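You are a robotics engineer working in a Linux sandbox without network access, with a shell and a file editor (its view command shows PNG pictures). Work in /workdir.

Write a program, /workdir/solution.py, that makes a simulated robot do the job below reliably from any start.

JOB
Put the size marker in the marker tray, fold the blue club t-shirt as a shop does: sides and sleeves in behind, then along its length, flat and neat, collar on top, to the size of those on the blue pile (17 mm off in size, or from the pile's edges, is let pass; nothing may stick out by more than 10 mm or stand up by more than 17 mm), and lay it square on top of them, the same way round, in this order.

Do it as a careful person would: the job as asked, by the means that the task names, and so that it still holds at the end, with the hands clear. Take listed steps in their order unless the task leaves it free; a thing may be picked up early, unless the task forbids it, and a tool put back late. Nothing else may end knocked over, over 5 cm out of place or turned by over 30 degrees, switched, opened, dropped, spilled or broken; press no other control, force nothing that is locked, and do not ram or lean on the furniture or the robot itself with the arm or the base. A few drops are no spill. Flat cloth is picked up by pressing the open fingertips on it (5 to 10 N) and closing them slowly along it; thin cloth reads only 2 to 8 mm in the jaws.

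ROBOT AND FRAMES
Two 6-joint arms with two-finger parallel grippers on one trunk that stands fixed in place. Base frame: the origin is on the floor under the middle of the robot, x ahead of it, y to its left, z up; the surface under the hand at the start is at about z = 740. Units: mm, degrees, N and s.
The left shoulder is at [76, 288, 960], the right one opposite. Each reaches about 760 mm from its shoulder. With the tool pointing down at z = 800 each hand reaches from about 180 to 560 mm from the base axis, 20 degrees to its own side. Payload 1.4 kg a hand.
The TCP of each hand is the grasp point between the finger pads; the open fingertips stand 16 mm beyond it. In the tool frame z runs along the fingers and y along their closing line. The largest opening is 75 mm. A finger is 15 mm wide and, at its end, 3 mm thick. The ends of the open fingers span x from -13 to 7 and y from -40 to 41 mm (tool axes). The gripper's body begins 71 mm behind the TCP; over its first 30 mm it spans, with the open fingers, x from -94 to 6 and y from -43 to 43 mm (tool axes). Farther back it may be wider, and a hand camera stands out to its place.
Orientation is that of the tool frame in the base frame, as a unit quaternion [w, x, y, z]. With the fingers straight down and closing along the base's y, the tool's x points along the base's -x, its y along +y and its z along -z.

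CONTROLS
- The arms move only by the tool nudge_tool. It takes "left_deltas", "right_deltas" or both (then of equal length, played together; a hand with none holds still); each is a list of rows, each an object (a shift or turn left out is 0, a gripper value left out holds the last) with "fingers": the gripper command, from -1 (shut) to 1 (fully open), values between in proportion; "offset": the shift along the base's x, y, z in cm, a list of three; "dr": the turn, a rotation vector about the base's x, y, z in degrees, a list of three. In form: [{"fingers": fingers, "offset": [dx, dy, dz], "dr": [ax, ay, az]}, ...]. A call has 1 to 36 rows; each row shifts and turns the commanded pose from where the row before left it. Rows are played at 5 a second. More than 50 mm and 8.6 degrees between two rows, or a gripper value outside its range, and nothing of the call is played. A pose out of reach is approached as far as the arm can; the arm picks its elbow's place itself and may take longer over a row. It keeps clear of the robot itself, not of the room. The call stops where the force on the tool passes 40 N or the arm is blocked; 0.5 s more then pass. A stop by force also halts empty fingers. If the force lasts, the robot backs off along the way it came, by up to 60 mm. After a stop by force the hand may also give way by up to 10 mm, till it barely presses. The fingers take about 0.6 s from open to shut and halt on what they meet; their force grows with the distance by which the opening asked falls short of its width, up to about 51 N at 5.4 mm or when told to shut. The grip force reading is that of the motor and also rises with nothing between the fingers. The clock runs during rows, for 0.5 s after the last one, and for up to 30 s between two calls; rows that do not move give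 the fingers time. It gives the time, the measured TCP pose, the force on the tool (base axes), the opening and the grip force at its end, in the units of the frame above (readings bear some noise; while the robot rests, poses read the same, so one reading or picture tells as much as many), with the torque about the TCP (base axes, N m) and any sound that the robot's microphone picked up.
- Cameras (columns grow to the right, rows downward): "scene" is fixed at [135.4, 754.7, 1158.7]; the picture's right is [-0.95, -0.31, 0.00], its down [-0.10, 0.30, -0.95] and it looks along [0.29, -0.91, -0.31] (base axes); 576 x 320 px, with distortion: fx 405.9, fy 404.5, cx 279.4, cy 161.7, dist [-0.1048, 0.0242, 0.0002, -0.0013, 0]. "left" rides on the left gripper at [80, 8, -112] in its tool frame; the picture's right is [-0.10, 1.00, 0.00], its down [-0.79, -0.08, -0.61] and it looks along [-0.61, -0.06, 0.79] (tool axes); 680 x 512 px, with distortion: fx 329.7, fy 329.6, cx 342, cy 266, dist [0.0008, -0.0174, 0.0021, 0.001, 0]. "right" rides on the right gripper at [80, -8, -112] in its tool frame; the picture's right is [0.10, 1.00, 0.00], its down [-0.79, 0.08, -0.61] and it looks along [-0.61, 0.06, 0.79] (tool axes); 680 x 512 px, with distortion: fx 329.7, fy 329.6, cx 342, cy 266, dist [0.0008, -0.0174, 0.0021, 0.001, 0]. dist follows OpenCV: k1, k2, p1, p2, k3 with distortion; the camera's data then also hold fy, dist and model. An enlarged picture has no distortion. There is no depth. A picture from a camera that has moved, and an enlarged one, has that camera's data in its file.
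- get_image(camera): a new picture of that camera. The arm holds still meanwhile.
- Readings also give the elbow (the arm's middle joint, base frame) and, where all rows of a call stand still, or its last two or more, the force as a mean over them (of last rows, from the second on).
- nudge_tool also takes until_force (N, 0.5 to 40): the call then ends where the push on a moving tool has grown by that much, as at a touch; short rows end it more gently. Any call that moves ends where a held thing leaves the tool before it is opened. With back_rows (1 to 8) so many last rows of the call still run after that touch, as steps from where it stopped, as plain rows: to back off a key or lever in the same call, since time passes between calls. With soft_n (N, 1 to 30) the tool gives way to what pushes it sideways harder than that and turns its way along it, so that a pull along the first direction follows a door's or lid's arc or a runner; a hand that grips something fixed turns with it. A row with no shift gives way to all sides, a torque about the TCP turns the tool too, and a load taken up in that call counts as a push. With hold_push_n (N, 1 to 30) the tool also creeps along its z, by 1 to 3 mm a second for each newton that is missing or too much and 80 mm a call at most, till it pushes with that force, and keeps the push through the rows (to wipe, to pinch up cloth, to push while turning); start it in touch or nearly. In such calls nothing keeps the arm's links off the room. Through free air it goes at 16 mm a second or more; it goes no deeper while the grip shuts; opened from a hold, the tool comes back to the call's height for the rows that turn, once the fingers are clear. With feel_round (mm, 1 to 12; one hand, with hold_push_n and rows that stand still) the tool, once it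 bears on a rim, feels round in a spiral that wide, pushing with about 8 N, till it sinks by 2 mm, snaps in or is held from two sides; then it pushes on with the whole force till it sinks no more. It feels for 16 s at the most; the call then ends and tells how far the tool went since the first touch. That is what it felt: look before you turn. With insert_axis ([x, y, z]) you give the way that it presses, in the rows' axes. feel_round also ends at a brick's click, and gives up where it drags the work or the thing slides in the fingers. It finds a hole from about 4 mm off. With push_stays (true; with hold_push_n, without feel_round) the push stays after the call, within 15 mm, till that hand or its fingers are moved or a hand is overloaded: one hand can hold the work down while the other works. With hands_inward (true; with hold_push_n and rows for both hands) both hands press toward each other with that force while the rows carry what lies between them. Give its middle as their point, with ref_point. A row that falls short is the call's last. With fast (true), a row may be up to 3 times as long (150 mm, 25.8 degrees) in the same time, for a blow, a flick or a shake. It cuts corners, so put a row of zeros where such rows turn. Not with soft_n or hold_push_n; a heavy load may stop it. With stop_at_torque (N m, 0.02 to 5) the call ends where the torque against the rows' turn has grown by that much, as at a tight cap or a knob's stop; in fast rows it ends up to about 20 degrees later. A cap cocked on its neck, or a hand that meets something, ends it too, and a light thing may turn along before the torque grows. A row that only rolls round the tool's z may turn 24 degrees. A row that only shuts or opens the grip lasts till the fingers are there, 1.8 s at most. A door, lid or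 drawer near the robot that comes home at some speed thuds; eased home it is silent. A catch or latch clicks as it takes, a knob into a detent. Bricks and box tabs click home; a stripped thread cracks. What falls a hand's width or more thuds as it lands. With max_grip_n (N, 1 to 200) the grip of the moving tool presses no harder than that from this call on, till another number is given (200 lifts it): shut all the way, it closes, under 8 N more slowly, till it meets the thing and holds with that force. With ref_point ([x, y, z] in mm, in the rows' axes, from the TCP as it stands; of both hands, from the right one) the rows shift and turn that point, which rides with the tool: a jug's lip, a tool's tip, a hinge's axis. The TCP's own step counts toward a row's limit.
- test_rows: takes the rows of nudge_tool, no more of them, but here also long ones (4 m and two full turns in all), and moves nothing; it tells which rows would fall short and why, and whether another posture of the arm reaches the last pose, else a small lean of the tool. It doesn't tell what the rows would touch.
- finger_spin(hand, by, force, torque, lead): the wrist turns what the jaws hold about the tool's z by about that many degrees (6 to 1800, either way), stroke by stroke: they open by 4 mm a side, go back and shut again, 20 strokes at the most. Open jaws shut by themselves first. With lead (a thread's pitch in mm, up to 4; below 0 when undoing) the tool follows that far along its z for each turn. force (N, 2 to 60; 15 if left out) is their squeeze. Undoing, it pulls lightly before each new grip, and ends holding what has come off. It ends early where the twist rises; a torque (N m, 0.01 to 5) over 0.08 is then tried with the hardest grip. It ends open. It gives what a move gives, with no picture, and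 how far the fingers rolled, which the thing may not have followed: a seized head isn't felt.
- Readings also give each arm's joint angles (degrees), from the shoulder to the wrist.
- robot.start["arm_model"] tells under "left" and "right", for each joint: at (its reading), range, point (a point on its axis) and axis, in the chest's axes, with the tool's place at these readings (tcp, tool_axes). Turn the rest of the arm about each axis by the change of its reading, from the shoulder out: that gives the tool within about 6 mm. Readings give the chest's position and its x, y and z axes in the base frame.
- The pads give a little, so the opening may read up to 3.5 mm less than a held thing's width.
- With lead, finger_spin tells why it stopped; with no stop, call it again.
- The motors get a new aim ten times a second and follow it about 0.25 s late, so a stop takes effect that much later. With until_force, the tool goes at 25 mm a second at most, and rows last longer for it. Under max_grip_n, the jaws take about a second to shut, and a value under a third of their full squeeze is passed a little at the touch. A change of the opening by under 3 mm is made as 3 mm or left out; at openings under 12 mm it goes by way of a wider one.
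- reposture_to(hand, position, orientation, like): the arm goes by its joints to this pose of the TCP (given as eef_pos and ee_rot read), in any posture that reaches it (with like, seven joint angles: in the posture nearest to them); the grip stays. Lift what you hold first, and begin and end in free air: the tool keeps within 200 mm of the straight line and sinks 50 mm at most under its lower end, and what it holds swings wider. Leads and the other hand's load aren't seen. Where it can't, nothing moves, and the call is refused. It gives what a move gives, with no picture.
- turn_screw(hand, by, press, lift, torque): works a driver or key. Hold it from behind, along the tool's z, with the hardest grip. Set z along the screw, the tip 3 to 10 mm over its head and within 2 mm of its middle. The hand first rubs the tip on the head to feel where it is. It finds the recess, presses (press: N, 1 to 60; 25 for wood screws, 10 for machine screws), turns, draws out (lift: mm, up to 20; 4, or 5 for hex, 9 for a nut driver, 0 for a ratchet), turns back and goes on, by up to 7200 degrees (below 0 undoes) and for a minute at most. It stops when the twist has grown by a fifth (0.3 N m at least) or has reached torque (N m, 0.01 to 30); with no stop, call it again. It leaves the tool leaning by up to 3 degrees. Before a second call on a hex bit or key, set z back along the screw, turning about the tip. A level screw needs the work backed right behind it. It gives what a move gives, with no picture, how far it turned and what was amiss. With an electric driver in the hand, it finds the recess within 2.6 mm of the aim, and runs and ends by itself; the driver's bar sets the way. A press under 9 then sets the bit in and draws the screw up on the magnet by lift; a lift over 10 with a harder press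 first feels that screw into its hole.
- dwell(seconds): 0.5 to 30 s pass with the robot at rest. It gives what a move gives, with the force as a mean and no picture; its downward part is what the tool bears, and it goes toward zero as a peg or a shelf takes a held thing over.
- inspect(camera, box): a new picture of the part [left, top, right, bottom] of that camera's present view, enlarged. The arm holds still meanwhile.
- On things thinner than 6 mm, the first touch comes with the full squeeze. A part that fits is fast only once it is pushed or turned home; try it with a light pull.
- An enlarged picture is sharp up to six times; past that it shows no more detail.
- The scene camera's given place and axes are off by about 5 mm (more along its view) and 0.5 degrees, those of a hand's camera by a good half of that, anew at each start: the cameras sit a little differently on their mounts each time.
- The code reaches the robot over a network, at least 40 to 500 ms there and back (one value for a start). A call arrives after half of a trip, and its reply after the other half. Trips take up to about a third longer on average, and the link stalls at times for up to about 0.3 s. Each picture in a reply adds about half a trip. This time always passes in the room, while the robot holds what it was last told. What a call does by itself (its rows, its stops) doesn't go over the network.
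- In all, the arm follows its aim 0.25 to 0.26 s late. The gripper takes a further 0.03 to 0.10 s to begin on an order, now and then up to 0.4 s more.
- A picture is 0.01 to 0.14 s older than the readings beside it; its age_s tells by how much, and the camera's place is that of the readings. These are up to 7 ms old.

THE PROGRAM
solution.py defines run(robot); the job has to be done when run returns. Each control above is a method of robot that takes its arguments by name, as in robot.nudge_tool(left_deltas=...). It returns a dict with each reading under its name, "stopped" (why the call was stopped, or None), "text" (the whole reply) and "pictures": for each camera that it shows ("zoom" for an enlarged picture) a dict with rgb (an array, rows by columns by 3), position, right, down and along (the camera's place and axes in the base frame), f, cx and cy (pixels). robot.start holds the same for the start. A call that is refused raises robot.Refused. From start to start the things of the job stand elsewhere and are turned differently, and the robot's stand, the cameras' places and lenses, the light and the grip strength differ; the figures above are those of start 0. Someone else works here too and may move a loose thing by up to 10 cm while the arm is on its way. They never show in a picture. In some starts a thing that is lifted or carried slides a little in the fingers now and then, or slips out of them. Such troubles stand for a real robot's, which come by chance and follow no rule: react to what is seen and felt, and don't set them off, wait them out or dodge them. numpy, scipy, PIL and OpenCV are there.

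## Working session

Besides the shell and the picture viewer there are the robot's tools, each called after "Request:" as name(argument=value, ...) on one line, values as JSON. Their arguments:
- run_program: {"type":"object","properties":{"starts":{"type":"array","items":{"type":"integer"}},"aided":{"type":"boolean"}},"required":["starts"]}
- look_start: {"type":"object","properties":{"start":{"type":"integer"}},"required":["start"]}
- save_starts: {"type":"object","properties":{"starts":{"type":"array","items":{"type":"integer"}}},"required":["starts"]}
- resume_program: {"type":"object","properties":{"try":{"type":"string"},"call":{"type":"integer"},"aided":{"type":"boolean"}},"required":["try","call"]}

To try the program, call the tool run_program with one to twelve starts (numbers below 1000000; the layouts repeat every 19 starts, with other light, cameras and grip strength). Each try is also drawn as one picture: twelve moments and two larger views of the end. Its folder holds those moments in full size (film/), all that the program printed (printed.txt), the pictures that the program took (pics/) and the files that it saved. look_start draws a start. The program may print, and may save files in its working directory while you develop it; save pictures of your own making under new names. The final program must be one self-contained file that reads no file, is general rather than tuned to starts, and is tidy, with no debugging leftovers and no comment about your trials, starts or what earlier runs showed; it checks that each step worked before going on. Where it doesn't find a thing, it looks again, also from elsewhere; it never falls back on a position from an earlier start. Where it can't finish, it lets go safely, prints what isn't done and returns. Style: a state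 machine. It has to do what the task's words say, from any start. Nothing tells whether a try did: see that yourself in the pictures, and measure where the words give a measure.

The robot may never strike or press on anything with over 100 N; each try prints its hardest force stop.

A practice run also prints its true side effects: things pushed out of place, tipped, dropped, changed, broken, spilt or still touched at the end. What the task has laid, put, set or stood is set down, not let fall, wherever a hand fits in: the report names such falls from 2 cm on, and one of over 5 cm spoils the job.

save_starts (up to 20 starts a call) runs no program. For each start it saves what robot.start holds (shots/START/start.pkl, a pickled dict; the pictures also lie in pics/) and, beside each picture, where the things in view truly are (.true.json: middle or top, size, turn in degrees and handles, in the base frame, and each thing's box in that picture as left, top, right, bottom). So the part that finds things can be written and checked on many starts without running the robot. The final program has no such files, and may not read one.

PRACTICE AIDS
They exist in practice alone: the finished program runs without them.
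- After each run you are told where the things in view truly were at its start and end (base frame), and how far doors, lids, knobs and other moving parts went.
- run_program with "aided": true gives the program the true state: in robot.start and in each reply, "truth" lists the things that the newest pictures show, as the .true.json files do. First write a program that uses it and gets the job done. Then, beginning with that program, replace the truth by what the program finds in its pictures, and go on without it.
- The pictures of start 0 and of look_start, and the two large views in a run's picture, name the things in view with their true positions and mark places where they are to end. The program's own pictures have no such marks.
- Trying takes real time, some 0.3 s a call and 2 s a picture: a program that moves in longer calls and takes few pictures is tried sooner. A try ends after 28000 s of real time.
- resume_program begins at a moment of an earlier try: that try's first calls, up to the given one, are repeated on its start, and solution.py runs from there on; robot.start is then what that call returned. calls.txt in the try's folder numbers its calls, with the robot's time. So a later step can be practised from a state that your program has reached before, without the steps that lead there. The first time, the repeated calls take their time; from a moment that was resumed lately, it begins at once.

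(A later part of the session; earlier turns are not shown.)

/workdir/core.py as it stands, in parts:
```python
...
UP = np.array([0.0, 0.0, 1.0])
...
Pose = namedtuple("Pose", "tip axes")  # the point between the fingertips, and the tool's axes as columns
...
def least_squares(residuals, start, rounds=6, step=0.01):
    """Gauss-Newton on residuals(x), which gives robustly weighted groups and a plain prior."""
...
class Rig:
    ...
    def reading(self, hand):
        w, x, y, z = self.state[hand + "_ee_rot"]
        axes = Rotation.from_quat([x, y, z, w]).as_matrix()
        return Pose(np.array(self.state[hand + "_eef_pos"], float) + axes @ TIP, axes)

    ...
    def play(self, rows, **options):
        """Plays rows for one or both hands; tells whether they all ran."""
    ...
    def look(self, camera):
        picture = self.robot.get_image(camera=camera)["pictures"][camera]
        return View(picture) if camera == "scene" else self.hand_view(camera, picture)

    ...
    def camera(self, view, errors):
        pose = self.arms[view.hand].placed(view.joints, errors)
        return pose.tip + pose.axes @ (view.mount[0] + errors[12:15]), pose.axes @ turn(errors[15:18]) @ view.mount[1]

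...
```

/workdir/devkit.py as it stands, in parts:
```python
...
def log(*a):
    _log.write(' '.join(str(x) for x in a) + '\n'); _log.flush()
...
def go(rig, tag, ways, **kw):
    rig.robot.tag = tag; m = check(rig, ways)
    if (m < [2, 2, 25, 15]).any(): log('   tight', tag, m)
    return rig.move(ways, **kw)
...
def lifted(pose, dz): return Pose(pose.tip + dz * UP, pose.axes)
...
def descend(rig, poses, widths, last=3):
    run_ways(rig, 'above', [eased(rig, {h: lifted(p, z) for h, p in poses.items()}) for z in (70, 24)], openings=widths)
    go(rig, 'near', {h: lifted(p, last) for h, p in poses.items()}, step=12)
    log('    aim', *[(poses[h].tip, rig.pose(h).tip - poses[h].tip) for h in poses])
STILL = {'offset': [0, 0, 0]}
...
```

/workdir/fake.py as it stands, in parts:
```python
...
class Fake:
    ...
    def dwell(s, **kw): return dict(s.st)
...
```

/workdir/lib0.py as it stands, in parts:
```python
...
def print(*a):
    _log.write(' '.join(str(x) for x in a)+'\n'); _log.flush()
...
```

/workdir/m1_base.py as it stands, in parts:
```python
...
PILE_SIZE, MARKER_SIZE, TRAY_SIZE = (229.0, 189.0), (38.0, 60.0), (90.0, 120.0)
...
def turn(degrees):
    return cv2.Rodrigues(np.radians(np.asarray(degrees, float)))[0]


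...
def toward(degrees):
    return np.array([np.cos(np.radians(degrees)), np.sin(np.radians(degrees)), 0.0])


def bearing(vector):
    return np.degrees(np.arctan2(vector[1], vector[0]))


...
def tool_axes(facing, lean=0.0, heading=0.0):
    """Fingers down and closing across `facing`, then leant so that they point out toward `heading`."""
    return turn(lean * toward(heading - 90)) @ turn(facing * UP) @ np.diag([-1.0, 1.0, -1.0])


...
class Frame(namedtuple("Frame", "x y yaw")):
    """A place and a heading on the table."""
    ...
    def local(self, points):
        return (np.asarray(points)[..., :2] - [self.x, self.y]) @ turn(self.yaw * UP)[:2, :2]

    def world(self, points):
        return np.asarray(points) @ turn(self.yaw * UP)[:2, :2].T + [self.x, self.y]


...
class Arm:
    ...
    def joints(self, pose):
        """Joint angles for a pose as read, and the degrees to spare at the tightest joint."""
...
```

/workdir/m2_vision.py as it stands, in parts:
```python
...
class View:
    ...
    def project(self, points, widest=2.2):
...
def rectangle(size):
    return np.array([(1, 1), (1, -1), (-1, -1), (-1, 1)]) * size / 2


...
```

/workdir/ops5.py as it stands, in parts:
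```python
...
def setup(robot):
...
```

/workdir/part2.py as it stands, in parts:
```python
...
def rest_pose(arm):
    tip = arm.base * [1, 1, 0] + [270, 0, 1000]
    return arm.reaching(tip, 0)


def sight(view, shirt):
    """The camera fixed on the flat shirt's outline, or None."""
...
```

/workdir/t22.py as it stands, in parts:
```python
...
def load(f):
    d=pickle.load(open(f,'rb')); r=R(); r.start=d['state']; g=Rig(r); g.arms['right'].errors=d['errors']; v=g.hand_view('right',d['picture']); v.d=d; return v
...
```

```bash
cd /workdir && cat > t24.py <<'E'
exec(open('t22.py').read().split("if __name__")[0])
ims=[]
for n in ('m1','t1','t2','p1','p2','p3'):
    v=load(f'runs/030_start14/{n}.pkl'); p=v.d['picture']; print(n,v.mount[0],Rotation.from_matrix(v.mount[1]).as_rotvec(degrees=True),p['f'],p['cx'],p['cy'],np.array(p['position'])); im=v.rgb[...,::-1].copy()
    for F,sz,z in ((Frame(*v.d['tray']),TRAY_SIZE,756),(Frame(*v.d['pile']),PILE_SIZE,802)):
        cv2.polylines(im,[v.project(np.c_[F.world(rectangle(sz)),[z]*4],9).astype(np.int32)],True,(0,255,0),1)
    ims.append(cv2.resize(im,None,fx=.8,fy=.8))
cv2.imwrite('tmp/a.png',np.vstack([np.hstack(ims[:3]),np.hstack(ims[3:])]))
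E
python3 t24.py; cat runs/030_start14/printed.txt | head
```

```text
m1 [  80.9   -8.4 -127.5] [-30.6 -27.7  81. ] 329.7 342.0 266.0 [ 291.2 -367.5 1081. ]
t1 [  80.9   -7.5 -126.9] [-30.8 -27.8  81. ] 329.7 342.0 266.0 [ 420.5 -354.5 1025.8]
t2 [  82.5   -7.5 -128.4] [-30.5 -27.7  81.2] 329.7 342.0 266.0 [ 413.9 -356.  1031.4]
p1 [  83.3   -7.7 -128.2] [-30.4 -27.4  81.1] 329.7 342.0 266.0 [ 210.8 -343.6 1122.5]
p2 [  82.8   -5.9 -128.4] [-30.2 -27.9  81.7] 329.7 342.0 266.0 [ 190.5 -322.  1127.5]
p3 [  82.6   -6.7 -127.9] [-30.5 -27.8  81.5] 329.7 342.0 266.0 [ 203.5 -352.3 1125.2]
```

View /workdir/tmp/a.png

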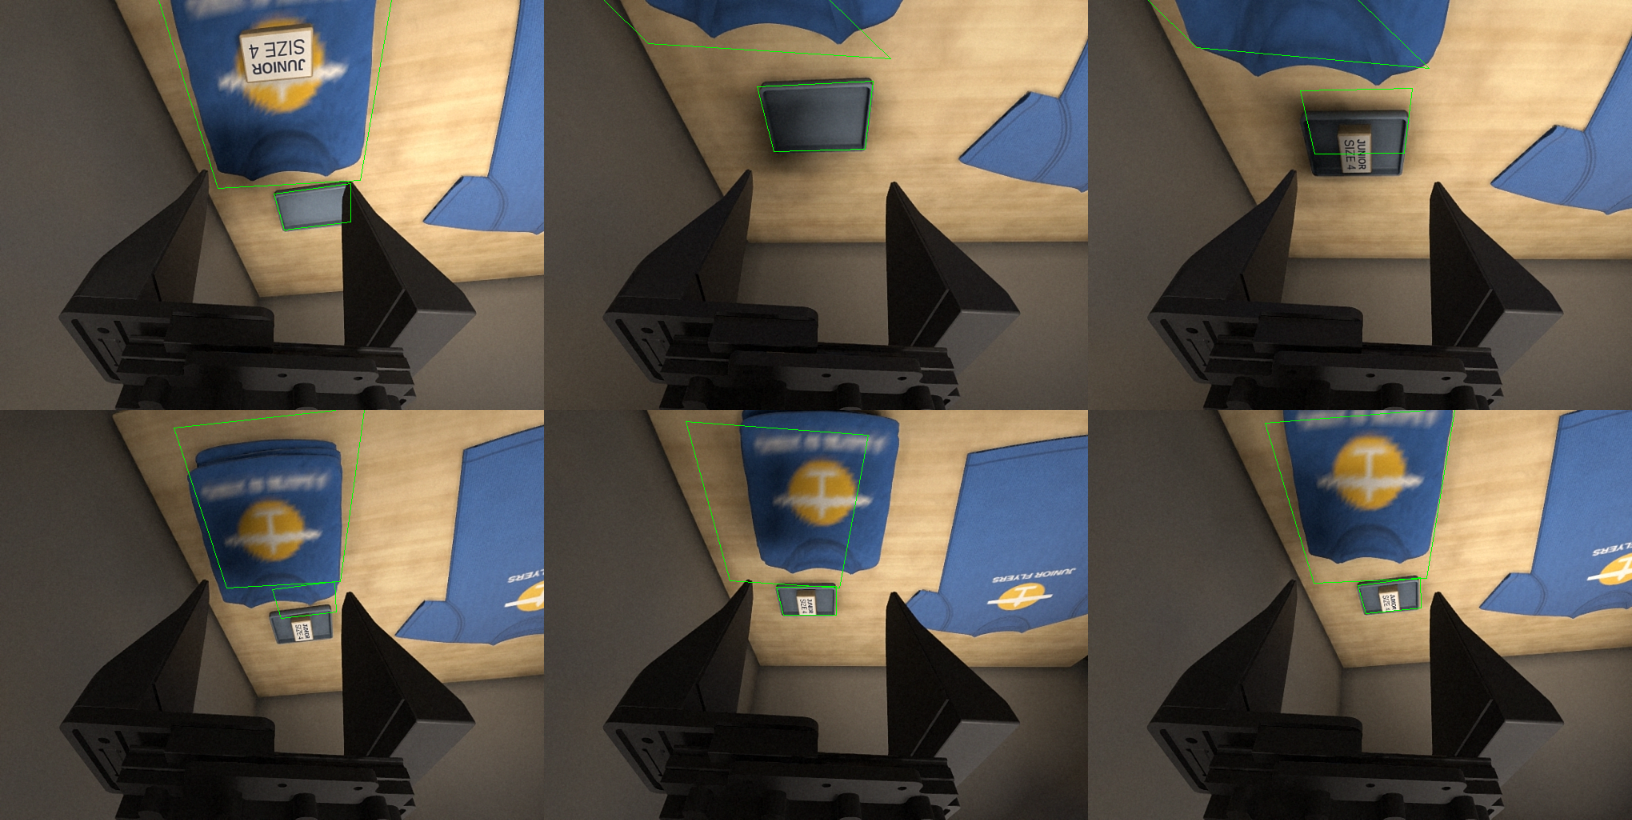

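```bash
cd /workdir && cat > e26.py <<'E'
def probe(rig, h, tag):
    v = rig.look(h); fix = sight(v, rig.S); A = rig.arms[h]
    if fix is None: log('PROBE', h, tag, 'none'); return
    back = turn(-rig.S.yaw*UP)
    def res(d):
        e = A.errors.copy(); e[:6] += d; c, a = rig.camera(v, e)
        return np.r_[fix.weights@np.r_[fix.centre-np.r_[rig.S.local(c), c[2]], 5*np.degrees(cv2.Rodrigues(fix.axes@(back@a).T)[0].ravel())], d/[.2, .3, .4, 3, 3, 3]]
    d = optimize.least_squares(res, np.zeros(6)).x
    log('PROBE', h[0], f'{tag:14s}', 'dq', np.round(d, 1), 'res', np.abs(res(d)[:6]).max().round(1), 'q', np.round(A.joints(rig.reading(h))[0]).astype(int), 'T', np.round(rig.state[h+'_ft_torque'], 2).tolist(), 'F', np.round(rig.state[h+'_ft_force']).astype(int))
def run(robot):
    rig = setup(robot); h = 'right'; A = rig.arms[h]; go(rig, 'park', {'left': rest_pose(rig.arms['left'])}); mid = rig.S.at(0, 0); way = bearing(mid-A.base)
    def at(r, z, lean, tilt=0, spin=0): return Pose(A.base*[1, 1, 0]+r*toward(way)+z*UP, turn(tilt*toward(way))@tool_axes(way+spin, lean, way))
    for lean in (0, 14):
        P = at(400, 930, lean)
        for name, Q in (('lean+', at(430, 930, lean+25)), ('lean-', at(330, 900, lean-20)), ('far', at(500, 930, lean+5)), ('low', at(400, 820, lean)), ('tilt+', at(400, 930, lean, 25)), ('tilt-', at(400, 930, lean, -25)), ('spin+', at(400, 930, lean, 0, 40))):
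            if lean and name[0] in 'ts': continue
            go(rig, name, {h: Q}, openings={h: 75}); go(rig, 'back', {h: P}); probe(rig, h, f'{lean} {name}')
    for pl in (20, -8):
        Q = at(430 if pl > 0 else 380, 746, pl); descend(rig, {h: Q}, {h: 60}); rig.play({h: [STILL]*8}, hold_push_n=8, insert_axis=[0, 0, -1])
        go(rig, 'up', {h: lifted(Q, 60)}); go(rig, 'back', {h: P}, openings={h: 75}); probe(rig, h, f'press {pl}')
    go(rig, 'limit', {h: at(590, 870, 14)}); go(rig, 'back', {h: P}); probe(rig, h, 'limit')
    rig.robot.dwell(seconds=3); probe(rig, h, 'wait')
E
./mk.sh ops2.py ops3.py ops4.py ops5.py ops6.py ops7.py ops9.py ops10.py ops11.py e26.py; python3 fake.py 14; grep -c PROBE tmp/dry/log.txt; grep tight tmp/dry/log.txt; rm -f tmp/claim_* tmp/dry/log.txt
```

```text
15
   tight lean- [  7.1  -4.1 237.5 157.3]
   tight back [  7.1  -2.7 236.6 169.5]
   tight far [  7.1 -53.  201.5 191.7]
   tight back [  7.1  -0.7 217.4 216.5]
   tight limit [  7.1 -77.3 210.7 167.2]
```

Request:
run_program(starts=[14,11,16,3], aided=true)

```text
start 14: the program ran to its end; ended at 57 s after 52 calls; force stops 0; side effects: none; picture: runs/031_start14/film.png
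truly, at the start (base frame, mm): size marker middle [348.0, -388.0, 812.0], turned -96.0 degrees; tray top [605.0, -375.0, 744.0], turned -90.0 degrees; blue club t-shirt middle [530.0, 53.0, 742.0], its own corners (two of the hem, then the upper outer ends) [[273.0, 177.0, 742.0], [331.0, -151.0, 742.0], [686.0, -176.0, 743.0], [600.0, 321.0, 743.0]], the middle of its top edge [730.0, 88.0, 742.0], 100% lying open; folded club t-shirt middle [393.0, -393.0, 792.0], turned -96.0 degrees; folded club t-shirt middle [399.0, -393.0, 771.0], turned -95.0 degrees; folded club t-shirt middle [393.0, -400.0, 750.0], turned -97.0 degrees; marker tray middle [605.0, -375.0, 748.0], turned -90.0 degrees
truly, at the end (base frame, mm): size marker middle [348.0, -388.0, 812.0], turned -96.0 degrees; tray top [605.0, -375.0, 744.0], turned -90.0 degrees; blue club t-shirt middle [530.0, 53.0, 742.0], its own corners (two of the hem, then the upper outer ends) [[273.0, 177.0, 742.0], [331.0, -150.0, 742.0], [686.0, -176.0, 742.0], [600.0, 321.0, 742.0]], the middle of its top edge [730.0, 88.0, 742.0], 100% lying open; folded club t-shirt middle [393.0, -393.0, 792.0], turned -96.0 degrees; folded club t-shirt middle [399.0, -393.0, 771.0], turned -95.0 degrees; folded club t-shirt middle [393.0, -400.0, 750.0], turned -97.0 degrees; marker tray middle [605.0, -375.0, 748.0], turned -90.0 degrees

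start 11: the program ran to its end; ended at 56 s after 52 calls; force stops 0; side effects: none; picture: runs/031_start11/film.png
truly, at the start (base frame, mm): size marker middle [300.0, -309.0, 812.0], turned -80.0 degrees; tray top [555.0, -325.0, 744.0], turned -90.0 degrees; blue club t-shirt middle [479.0, 115.0, 742.0], its own corners (two of the hem, then the upper outer ends) [[204.0, 192.0, 742.0], [319.0, -121.0, 742.0], [673.0, -83.0, 743.0], [500.0, 391.0, 743.0]], the middle of its top edge [669.0, 185.0, 742.0], 100% lying open; folded club t-shirt middle [345.0, -302.0, 792.0], turned -80.0 degrees; folded club t-shirt middle [351.0, -291.0, 771.0], turned -79.0 degrees; folded club t-shirt middle [347.0, -298.0, 750.0], turned -82.0 degrees; marker tray middle [555.0, -325.0, 748.0], turned -90.0 degrees
truly, at the end (base frame, mm): size marker middle [300.0, -309.0, 812.0], turned -80.0 degrees; tray top [555.0, -325.0, 744.0], turned -90.0 degrees; blue club t-shirt middle [479.0, 115.0, 742.0], its own corners (two of the hem, then the upper outer ends) [[204.0, 192.0, 742.0], [319.0, -121.0, 742.0], [673.0, -83.0, 742.0], [500.0, 391.0, 742.0]], the middle of its top edge [669.0, 185.0, 742.0], 100% lying open; folded club t-shirt middle [345.0, -302.0, 792.0], turned -80.0 degrees; folded club t-shirt middle [351.0, -291.0, 771.0], turned -79.0 degrees; folded club t-shirt middle [347.0, -298.0, 750.0], turned -82.0 degrees; marker tray middle [555.0, -325.0, 748.0], turned -90.0 degrees

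start 16: the program ran to its end; ended at 58 s after 52 calls; force stops 0; side effects: none; picture: runs/031_start16/film.png
truly, at the start (base frame, mm): size marker middle [274.0, -232.0, 812.0], turned -90.0 degrees; tray top [555.0, -275.0, 744.0], turned -90.0 degrees; blue club t-shirt middle [478.0, 165.0, 742.0], its own corners (two of the hem, then the upper outer ends) [[245.0, 329.0, 742.0], [248.0, -4.0, 742.0], [595.0, -86.0, 743.0], [590.0, 418.0, 743.0]], the middle of its top edge [681.0, 167.0, 742.0], 100% lying open; folded club t-shirt middle [319.0, -234.0, 792.0], turned -90.0 degrees; folded club t-shirt middle [327.0, -228.0, 771.0], turned -89.0 degrees; folded club t-shirt middle [319.0, -237.0, 750.0], turned -92.0 degrees; marker tray middle [555.0, -275.0, 748.0], turned -90.0 degrees
truly, at the end (base frame, mm): size marker middle [274.0, -232.0, 812.0], turned -90.0 degrees; tray top [555.0, -275.0, 744.0], turned -90.0 degrees; blue club t-shirt middle [478.0, 165.0, 742.0], its own corners (two of the hem, then the upper outer ends) [[245.0, 329.0, 742.0], [249.0, -4.0, 742.0], [596.0, -86.0, 742.0], [590.0, 418.0, 742.0]], the middle of its top edge [681.0, 167.0, 742.0], 100% lying open; folded club t-shirt middle [319.0, -234.0, 792.0], turned -90.0 degrees; folded club t-shirt middle [327.0, -228.0, 771.0], turned -89.0 degrees; folded club t-shirt middle [319.0, -237.0, 750.0], turned -92.0 degrees; marker tray middle [555.0, -275.0, 748.0], turned -90.0 degrees

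start 3: the program ran to its end; ended at 60 s after 52 calls; force stops 0; side effects: none; picture: runs/031_start3/film.png
truly, at the start (base frame, mm): size marker middle [292.0, -254.0, 812.0], turned -92.0 degrees; tray top [555.0, -325.0, 744.0], turned -90.0 degrees; blue club t-shirt middle [484.0, 123.0, 742.0], its own corners (two of the hem, then the upper outer ends) [[275.0, 318.0, 742.0], [234.0, -13.0, 742.0], [566.0, -141.0, 743.0], [629.0, 359.0, 743.0]], the middle of its top edge [685.0, 98.0, 742.0], 100% lying open; folded club t-shirt middle [337.0, -256.0, 792.0], turned -92.0 degrees; folded club t-shirt middle [343.0, -252.0, 771.0], turned -90.0 degrees; folded club t-shirt middle [337.0, -260.0, 750.0], turned -93.0 degrees; marker tray middle [555.0, -325.0, 748.0], turned -90.0 degrees
truly, at the end (base frame, mm): size marker middle [292.0, -254.0, 812.0], turned -92.0 degrees; tray top [555.0, -325.0, 744.0], turned -90.0 degrees; blue club t-shirt middle [484.0, 123.0, 742.0], its own corners (two of the hem, then the upper outer ends) [[275.0, 317.0, 742.0], [234.0, -13.0, 742.0], [566.0, -142.0, 742.0], [629.0, 359.0, 743.0]], the middle of its top edge [685.0, 98.0, 742.0], 100% lying open; folded club t-shirt middle [337.0, -256.0, 792.0], turned -92.0 degrees; folded club t-shirt middle [343.0, -252.0, 771.0], turned -90.0 degrees; folded club t-shirt middle [337.0, -260.0, 750.0], turned -93.0 degrees; marker tray middle [555.0, -325.0, 748.0], turned -90.0 degrees
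```

```bash
cd /workdir && for s in 14 11 16 3; do echo "== $s" $(grep "^right" runs/031_start$s/log.txt | cut -c1-45); grep "^PROBE" runs/031_start$s/log.txt | cut -c9-170; done
```

```text
== 14 right [ -0.1 0.2 0.3 -4.1 -0.9 -0.5 -1
0 lean+        dq [ 0.1 -0.1  0.  -0.   0.   0.1] res 0.3 q [ 35  44 129  85  91  -1] T [-0.05, -0.03, -0.04] F [-4 -3 -2]
0 lean-        dq [ 0.1 -0.   0.   0.2 -0.   0.1] res 0.5 q [ 35  44 127  87  91  -1] T [0.03, -0.03, -0.04] F [4 3 0]
0 far          dq [ 0.2  0.  -0.   0.2 -0.  -0.1] res 0.5 q [ 35  43 126  87  91  -1] T [-0.01, -0.03, 0.01] F [ 2  0 -1]
0 low          dq [ 0.2  0.  -0.   0.   0.1 -0.1] res 0.5 q [ 35  45 128  85  91  -1] T [0.0, -0.06, 0.03] F [ 0 -1 -1]
0 tilt+        dq [ 0.   0.   0.   0.2  0.2 -0.1] res 0.6 q [ 35  43 127  88  93  -2] T [0.01, 0.02, 0.05] F [3 3 1]
0 tilt-        dq [ 0.1 -0.   0.   0.3 -0.1  0.1] res 0.4 q [ 35  44 127  88  89   1] T [-0.03, -0.02, -0.07] F [-2 -1 -1]
0 spin+        dq [ 0.2 -0.1  0.1  0.4 -0.  -0.1] res 0.6 q [ 38  43 126  88  92 -32] T [-0.01, 0.0, 0.04] F [0 1 1]
14 lean+       dq [ 0.  -0.1 -0.1 -0.3  0.2 -0.1] res 0.4 q [ 35  26 100  60  91   0] T [0.04, -0.04, 0.06] F [-2 -1 -1]
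14 lean-       dq [-0.1 -0.  -0.1 -0.  -0.   0.1] res 0.3 q [ 35  27 101  66  91   0] T [-0.03, 0.01, 0.02] F [1 0 0]
14 far         dq [ 0.1 -0.  -0.2  0.1  0.  -0.1] res 0.5 q [ 35  27 100  66  91  -1] T [0.01, -0.05, -0.03] F [3 2 2]
14 low         dq [-0.1  0.  -0.1 -0.2  0.  -0. ] res 0.3 q [ 35  27 100  60  92  -1] T [0.01, -0.06, -0.01] F [ 1  0 -1]
press 20       dq [ 0.2 -0.1 -0.1 -0.2  0.2 -0.1] res 0.5 q [ 35  27 100  64  91  -1] T [0.01, -0.03, 0.0] F [ 0  0 -1]
press -8       dq [-0.  -0.1 -0.1  0.1  0.1 -0. ] res 0.4 q [ 35  27 102  67  92  -1] T [0.02, -0.01, 0.0] F [ 1 -1 -1]
limit          dq [ 0.2 -0.7 -1.4 -0.8 -0.   0.1] res 5.4 q [ 35  27 102  63  91  -1] T [0.0, -0.01, 0.0] F [1 1 0]
wait           dq [ 0.  -0.1 -0.  -0.   0.2 -0.1] res 0.3 q [ 35  27 102  63  91  -1] T [0.0, -0.01, 0.0] F [1 1 0]
== 11 right [-0.1 0.4 -0.4 3. -0.9 2.5 12.3 -2.
0 lean+        dq [ 0.2 -0.2  0.1 -0.2 -0.2  0.2] res 0.5 q [ 46  37 119  75  92  -2] T [0.02, -0.02, 0.01] F [-3 -4  0]
0 lean-        dq [ 0.1 -0.  -0.   0.4  0.   0. ] res 0.4 q [ 46  38 120  82  92  -2] T [-0.05, 0.0, 0.04] F [ 1  1 -1]
0 far          dq [ 0.  -0.7  0.7 -0.3  0.1  0. ] res 0.8 q [ 46  37 118  82  92  -1] T [-0.02, 0.03, -0.01] F [2 3 0]
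0 low          dq [ 0.1  0.1 -0.1 -0.7 -0.1  0.1] res 0.2 q [ 46  37 118  74  91  -1] T [0.03, -0.03, -0.02] F [2 2 0]
0 tilt+        dq [ 0.2 -0.   0.   0.2  0.8 -0.3] res 0.4 q [ 46  38 119  78  94  -3] T [-0.02, 0.05, 0.02] F [4 3 2]
0 tilt-        dq [ 0.1 -0.   0.   0.2 -0.6  0.3] res 0.5 q [ 46  38 119  78  89   0] T [-0.06, 0.01, -0.01] F [4 3 0]
0 spin+        dq [ 0.3 -0.1  0.1  0.2  0.2 -0.8] res 0.8 q [ 46  37 119  77  92  -4] T [-0.01, 0.01, 0.04] F [2 2 0]
14 lean+       dq [ 0.  -0.2 -0.1 -1.1  0.1 -0.2] res 0.8 q [46 20 95 51 91  0] T [0.08, 0.01, 0.0] F [-2 -2 -1]
14 lean-       dq [-0.  -0.1 -0.2  0.2  0.2 -0.1] res 0.6 q [46 22 95 58 91 -1] T [0.0, 0.03, 0.02] F [1 1 0]
14 far         dq [-0.  -0.1 -0.1 -0.1  0.  -0.1] res 0.4 q [46 23 96 57 91 -1] T [-0.02, -0.01, 0.03] F [3 2 0]
14 low         dq [ 0.2 -0.1 -0.2 -0.9 -0.  -0.3] res 0.6 q [46 21 94 50 91 -1] T [0.03, -0.06, 0.04] F [ 0  0 -1]
press 20       dq [ 0.2 -0.1 -0.2 -1.  -0.1 -0.1] res 0.7 q [46 22 95 55 91 -1] T [0.03, -0.05, -0.05] F [ 1  0 -2]
press -8       dq [ 0.2 -0.2 -0.2 -0.1  0.1 -0.1] res 0.8 q [46 22 97 59 91 -1] T [0.0, 0.03, -0.02] F [2 3 2]
limit          dq [ 0.  -0.5  1.  -0.1  0.2 -0.2] res 1.4 q [46 23 96 57 91 -1] T [-0.01, 0.01, 0.0] F [2 2 1]
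wait           dq [ 0.1 -0.1 -0.2 -0.1  0.1 -0.1] res 0.7 q [46 23 96 57 91 -1] T [-0.01, 0.01, 0.0] F [2 2 1]
== 16 right [-0.3 0.6 0.8 -3.6 2.9 1.3 0.5 -5.
0 lean+        dq [ 0.2 -0.1  0.2 -0.4  0.2  0.1] res 0.5 q [ 48  40 122  82  88  -2] T [0.01, 0.01, -0.04] F [-3 -2 -2]
0 lean-        dq [ 0.1 -0.1  0.1  0.6  0.   0. ] res 0.7 q [ 48  41 122  86  88  -2] T [0.01, 0.0, 0.01] F [ 1  0 -1]
0 far          dq [ 0.1 -0.1  0.1  0.6 -0.1  0.1] res 0.9 q [ 48  40 122  86  88  -2] T [-0.03, 0.03, 0.03] F [3 3 1]
0 low          dq [ 0.2 -0.1  0.2 -0.3  0.1  0.1] res 0.7 q [ 48  39 120  81  88  -1] T [0.03, -0.04, -0.02] F [ 0  0 -1]
0 tilt+        dq [ 0.2 -0.2  0.2  0.6  1.  -0.3] res 0.6 q [ 48  40 122  86  91  -3] T [0.02, 0.01, 0.04] F [-1 -2 -1]
0 tilt-        dq [ 0.  -0.1  0.1  0.5 -0.7  0.3] res 0.7 q [ 48  40 122  86  84   0] T [0.02, -0.01, -0.01] F [0 2 0]
0 spin+        dq [ 0.2 -0.2  0.2  0.6  0.2 -0.7] res 0.7 q [ 49  39 122  85  89  -4] T [0.0, 0.08, -0.01] F [-1  0  2]
14 lean+       dq [ 0.2 -0.1  0.  -0.7  0.   0.1] res 0.7 q [48 22 95 57 87  0] T [0.0, -0.01, -0.02] F [-2 -2 -1]
14 lean-       dq [ 0.1  0.1 -0.   0.4 -0.  -0. ] res 0.4 q [48 24 97 64 88 -1] T [-0.04, 0.0, -0.05] F [2 2 0]
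14 far         dq [ 0.1 -0.1  0.   0.3 -0.  -0. ] res 0.3 q [48 24 97 64 88 -1] T [-0.02, -0.03, 0.03] F [2 1 1]
14 low         dq [ 0.2  0.   0.  -0.5  0.2 -0.1] res 0.5 q [48 24 96 58 88 -1] T [0.07, -0.02, 0.01] F [1 1 0]
press 20       dq [ 0.  -0.1 -0.  -0.8  0.   0.2] res 0.4 q [48 23 96 61 88 -1] T [0.03, -0.02, 0.05] F [0 0 0]
press -8       dq [ 0.2 -0.1  0.   0.3  0.1 -0.1] res 0.8 q [48 24 98 64 88 -1] T [-0.03, 0.02, 0.01] F [2 2 0]
limit          dq [-0.2 -0.2 -1.6 -0.5  0.5 -0.3] res 4.4 q [48 23 97 60 88 -1] T [0.03, -0.02, 0.0] F [0 0 0]
wait           dq [ 0.1 -0.2  0.   0.2  0.1 -0. ] res 0.7 q [48 23 97 60 88 -1] T [0.03, -0.02, 0.0] F [0 0 0]
== 3 right [ 0.1 0.8 0.6 -1. -3.1 0.3 2.8 -1.
0 lean+        dq [-0.  -0.2  0.1 -0.8  0.   0. ] res 0.4 q [ 44  38 120  78  93   0] T [0.0, 0.0, -0.02] F [-3 -3 -1]
0 lean-        dq [ 0.1  0.   0.1  0.8 -0.   0.1] res 0.9 q [ 44  39 120  83  94   0] T [-0.02, 0.05, 0.03] F [2 1 0]
0 far          dq [ 0.2 -0.   0.2  0.7  0.2 -0.1] res 1.3 q [ 44  39 120  83  94   0] T [-0.02, 0.0, 0.05] F [3 3 2]
0 low          dq [ 0.  -0.1  0.1 -0.2  0.2 -0.1] res 0.1 q [ 44  38 117  78  93   0] T [0.06, -0.02, 0.04] F [ 1 -1 -2]
0 tilt+        dq [ 0.1 -0.1  0.1  0.4  0.9 -0.3] res 0.5 q [ 44  39 120  83  97  -1] T [0.0, 0.01, 0.0] F [2 2 0]
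0 tilt-        dq [ 0.  -0.   0.1  0.4 -0.7  0.3] res 0.6 q [ 44  39 120  82  90   2] T [-0.04, 0.03, -0.01] F [ 0  0 -2]
0 spin+        dq [ 0.2 -0.2  0.2  0.5  0.3 -0.6] res 0.8 q [ 45  38 119  81  94  -2] T [0.0, 0.07, 0.01] F [-1  0 -1]
14 lean+       dq [ 0.1 -0.1 -0.1 -1.   0.4 -0.2] res 0.8 q [44 21 95 54 93  1] T [0.05, -0.01, -0.02] F [-2 -2 -1]
14 lean-       dq [ 0.1 -0.  -0.   0.4  0.2 -0.2] res 0.7 q [44 23 96 61 93  0] T [-0.04, 0.01, -0.06] F [1 1 0]
14 far         dq [ 0.1 -0.   0.   0.1  0.1 -0.2] res 0.3 q [44 23 96 61 93  0] T [-0.01, -0.01, 0.0] F [1 2 1]
14 low         dq [ 0.1  0.  -0.  -1.   0.2 -0.3] res 0.5 q [44 22 94 54 93  0] T [0.03, -0.11, 0.01] F [ 0  1 -1]
press 20       dq [-0.  -0.1 -0.1 -1.2  0.2 -0.2] res 0.5 q [44 23 96 59 93  0] T [0.05, -0.06, -0.02] F [ 0  0 -2]
press -8       dq [-0.  -0.1 -0.1  0.2  0.2 -0.1] res 0.4 q [45 22 96 61 93  0] T [-0.04, 0.01, 0.0] F [3 2 1]
limit          dq [ 0.1 -0.1 -0.1  0.3  0.3 -0.2] res 0.9 q [44 22 95 59 93  0] T [-0.01, 0.0, -0.03] F [2 2 1]
wait           dq [ 0.1 -0.1 -0.1  0.2  0.3 -0.2] res 0.9 q [44 22 95 59 93  0] T [-0.01, 0.0, -0.03] F [2 2 1]
```

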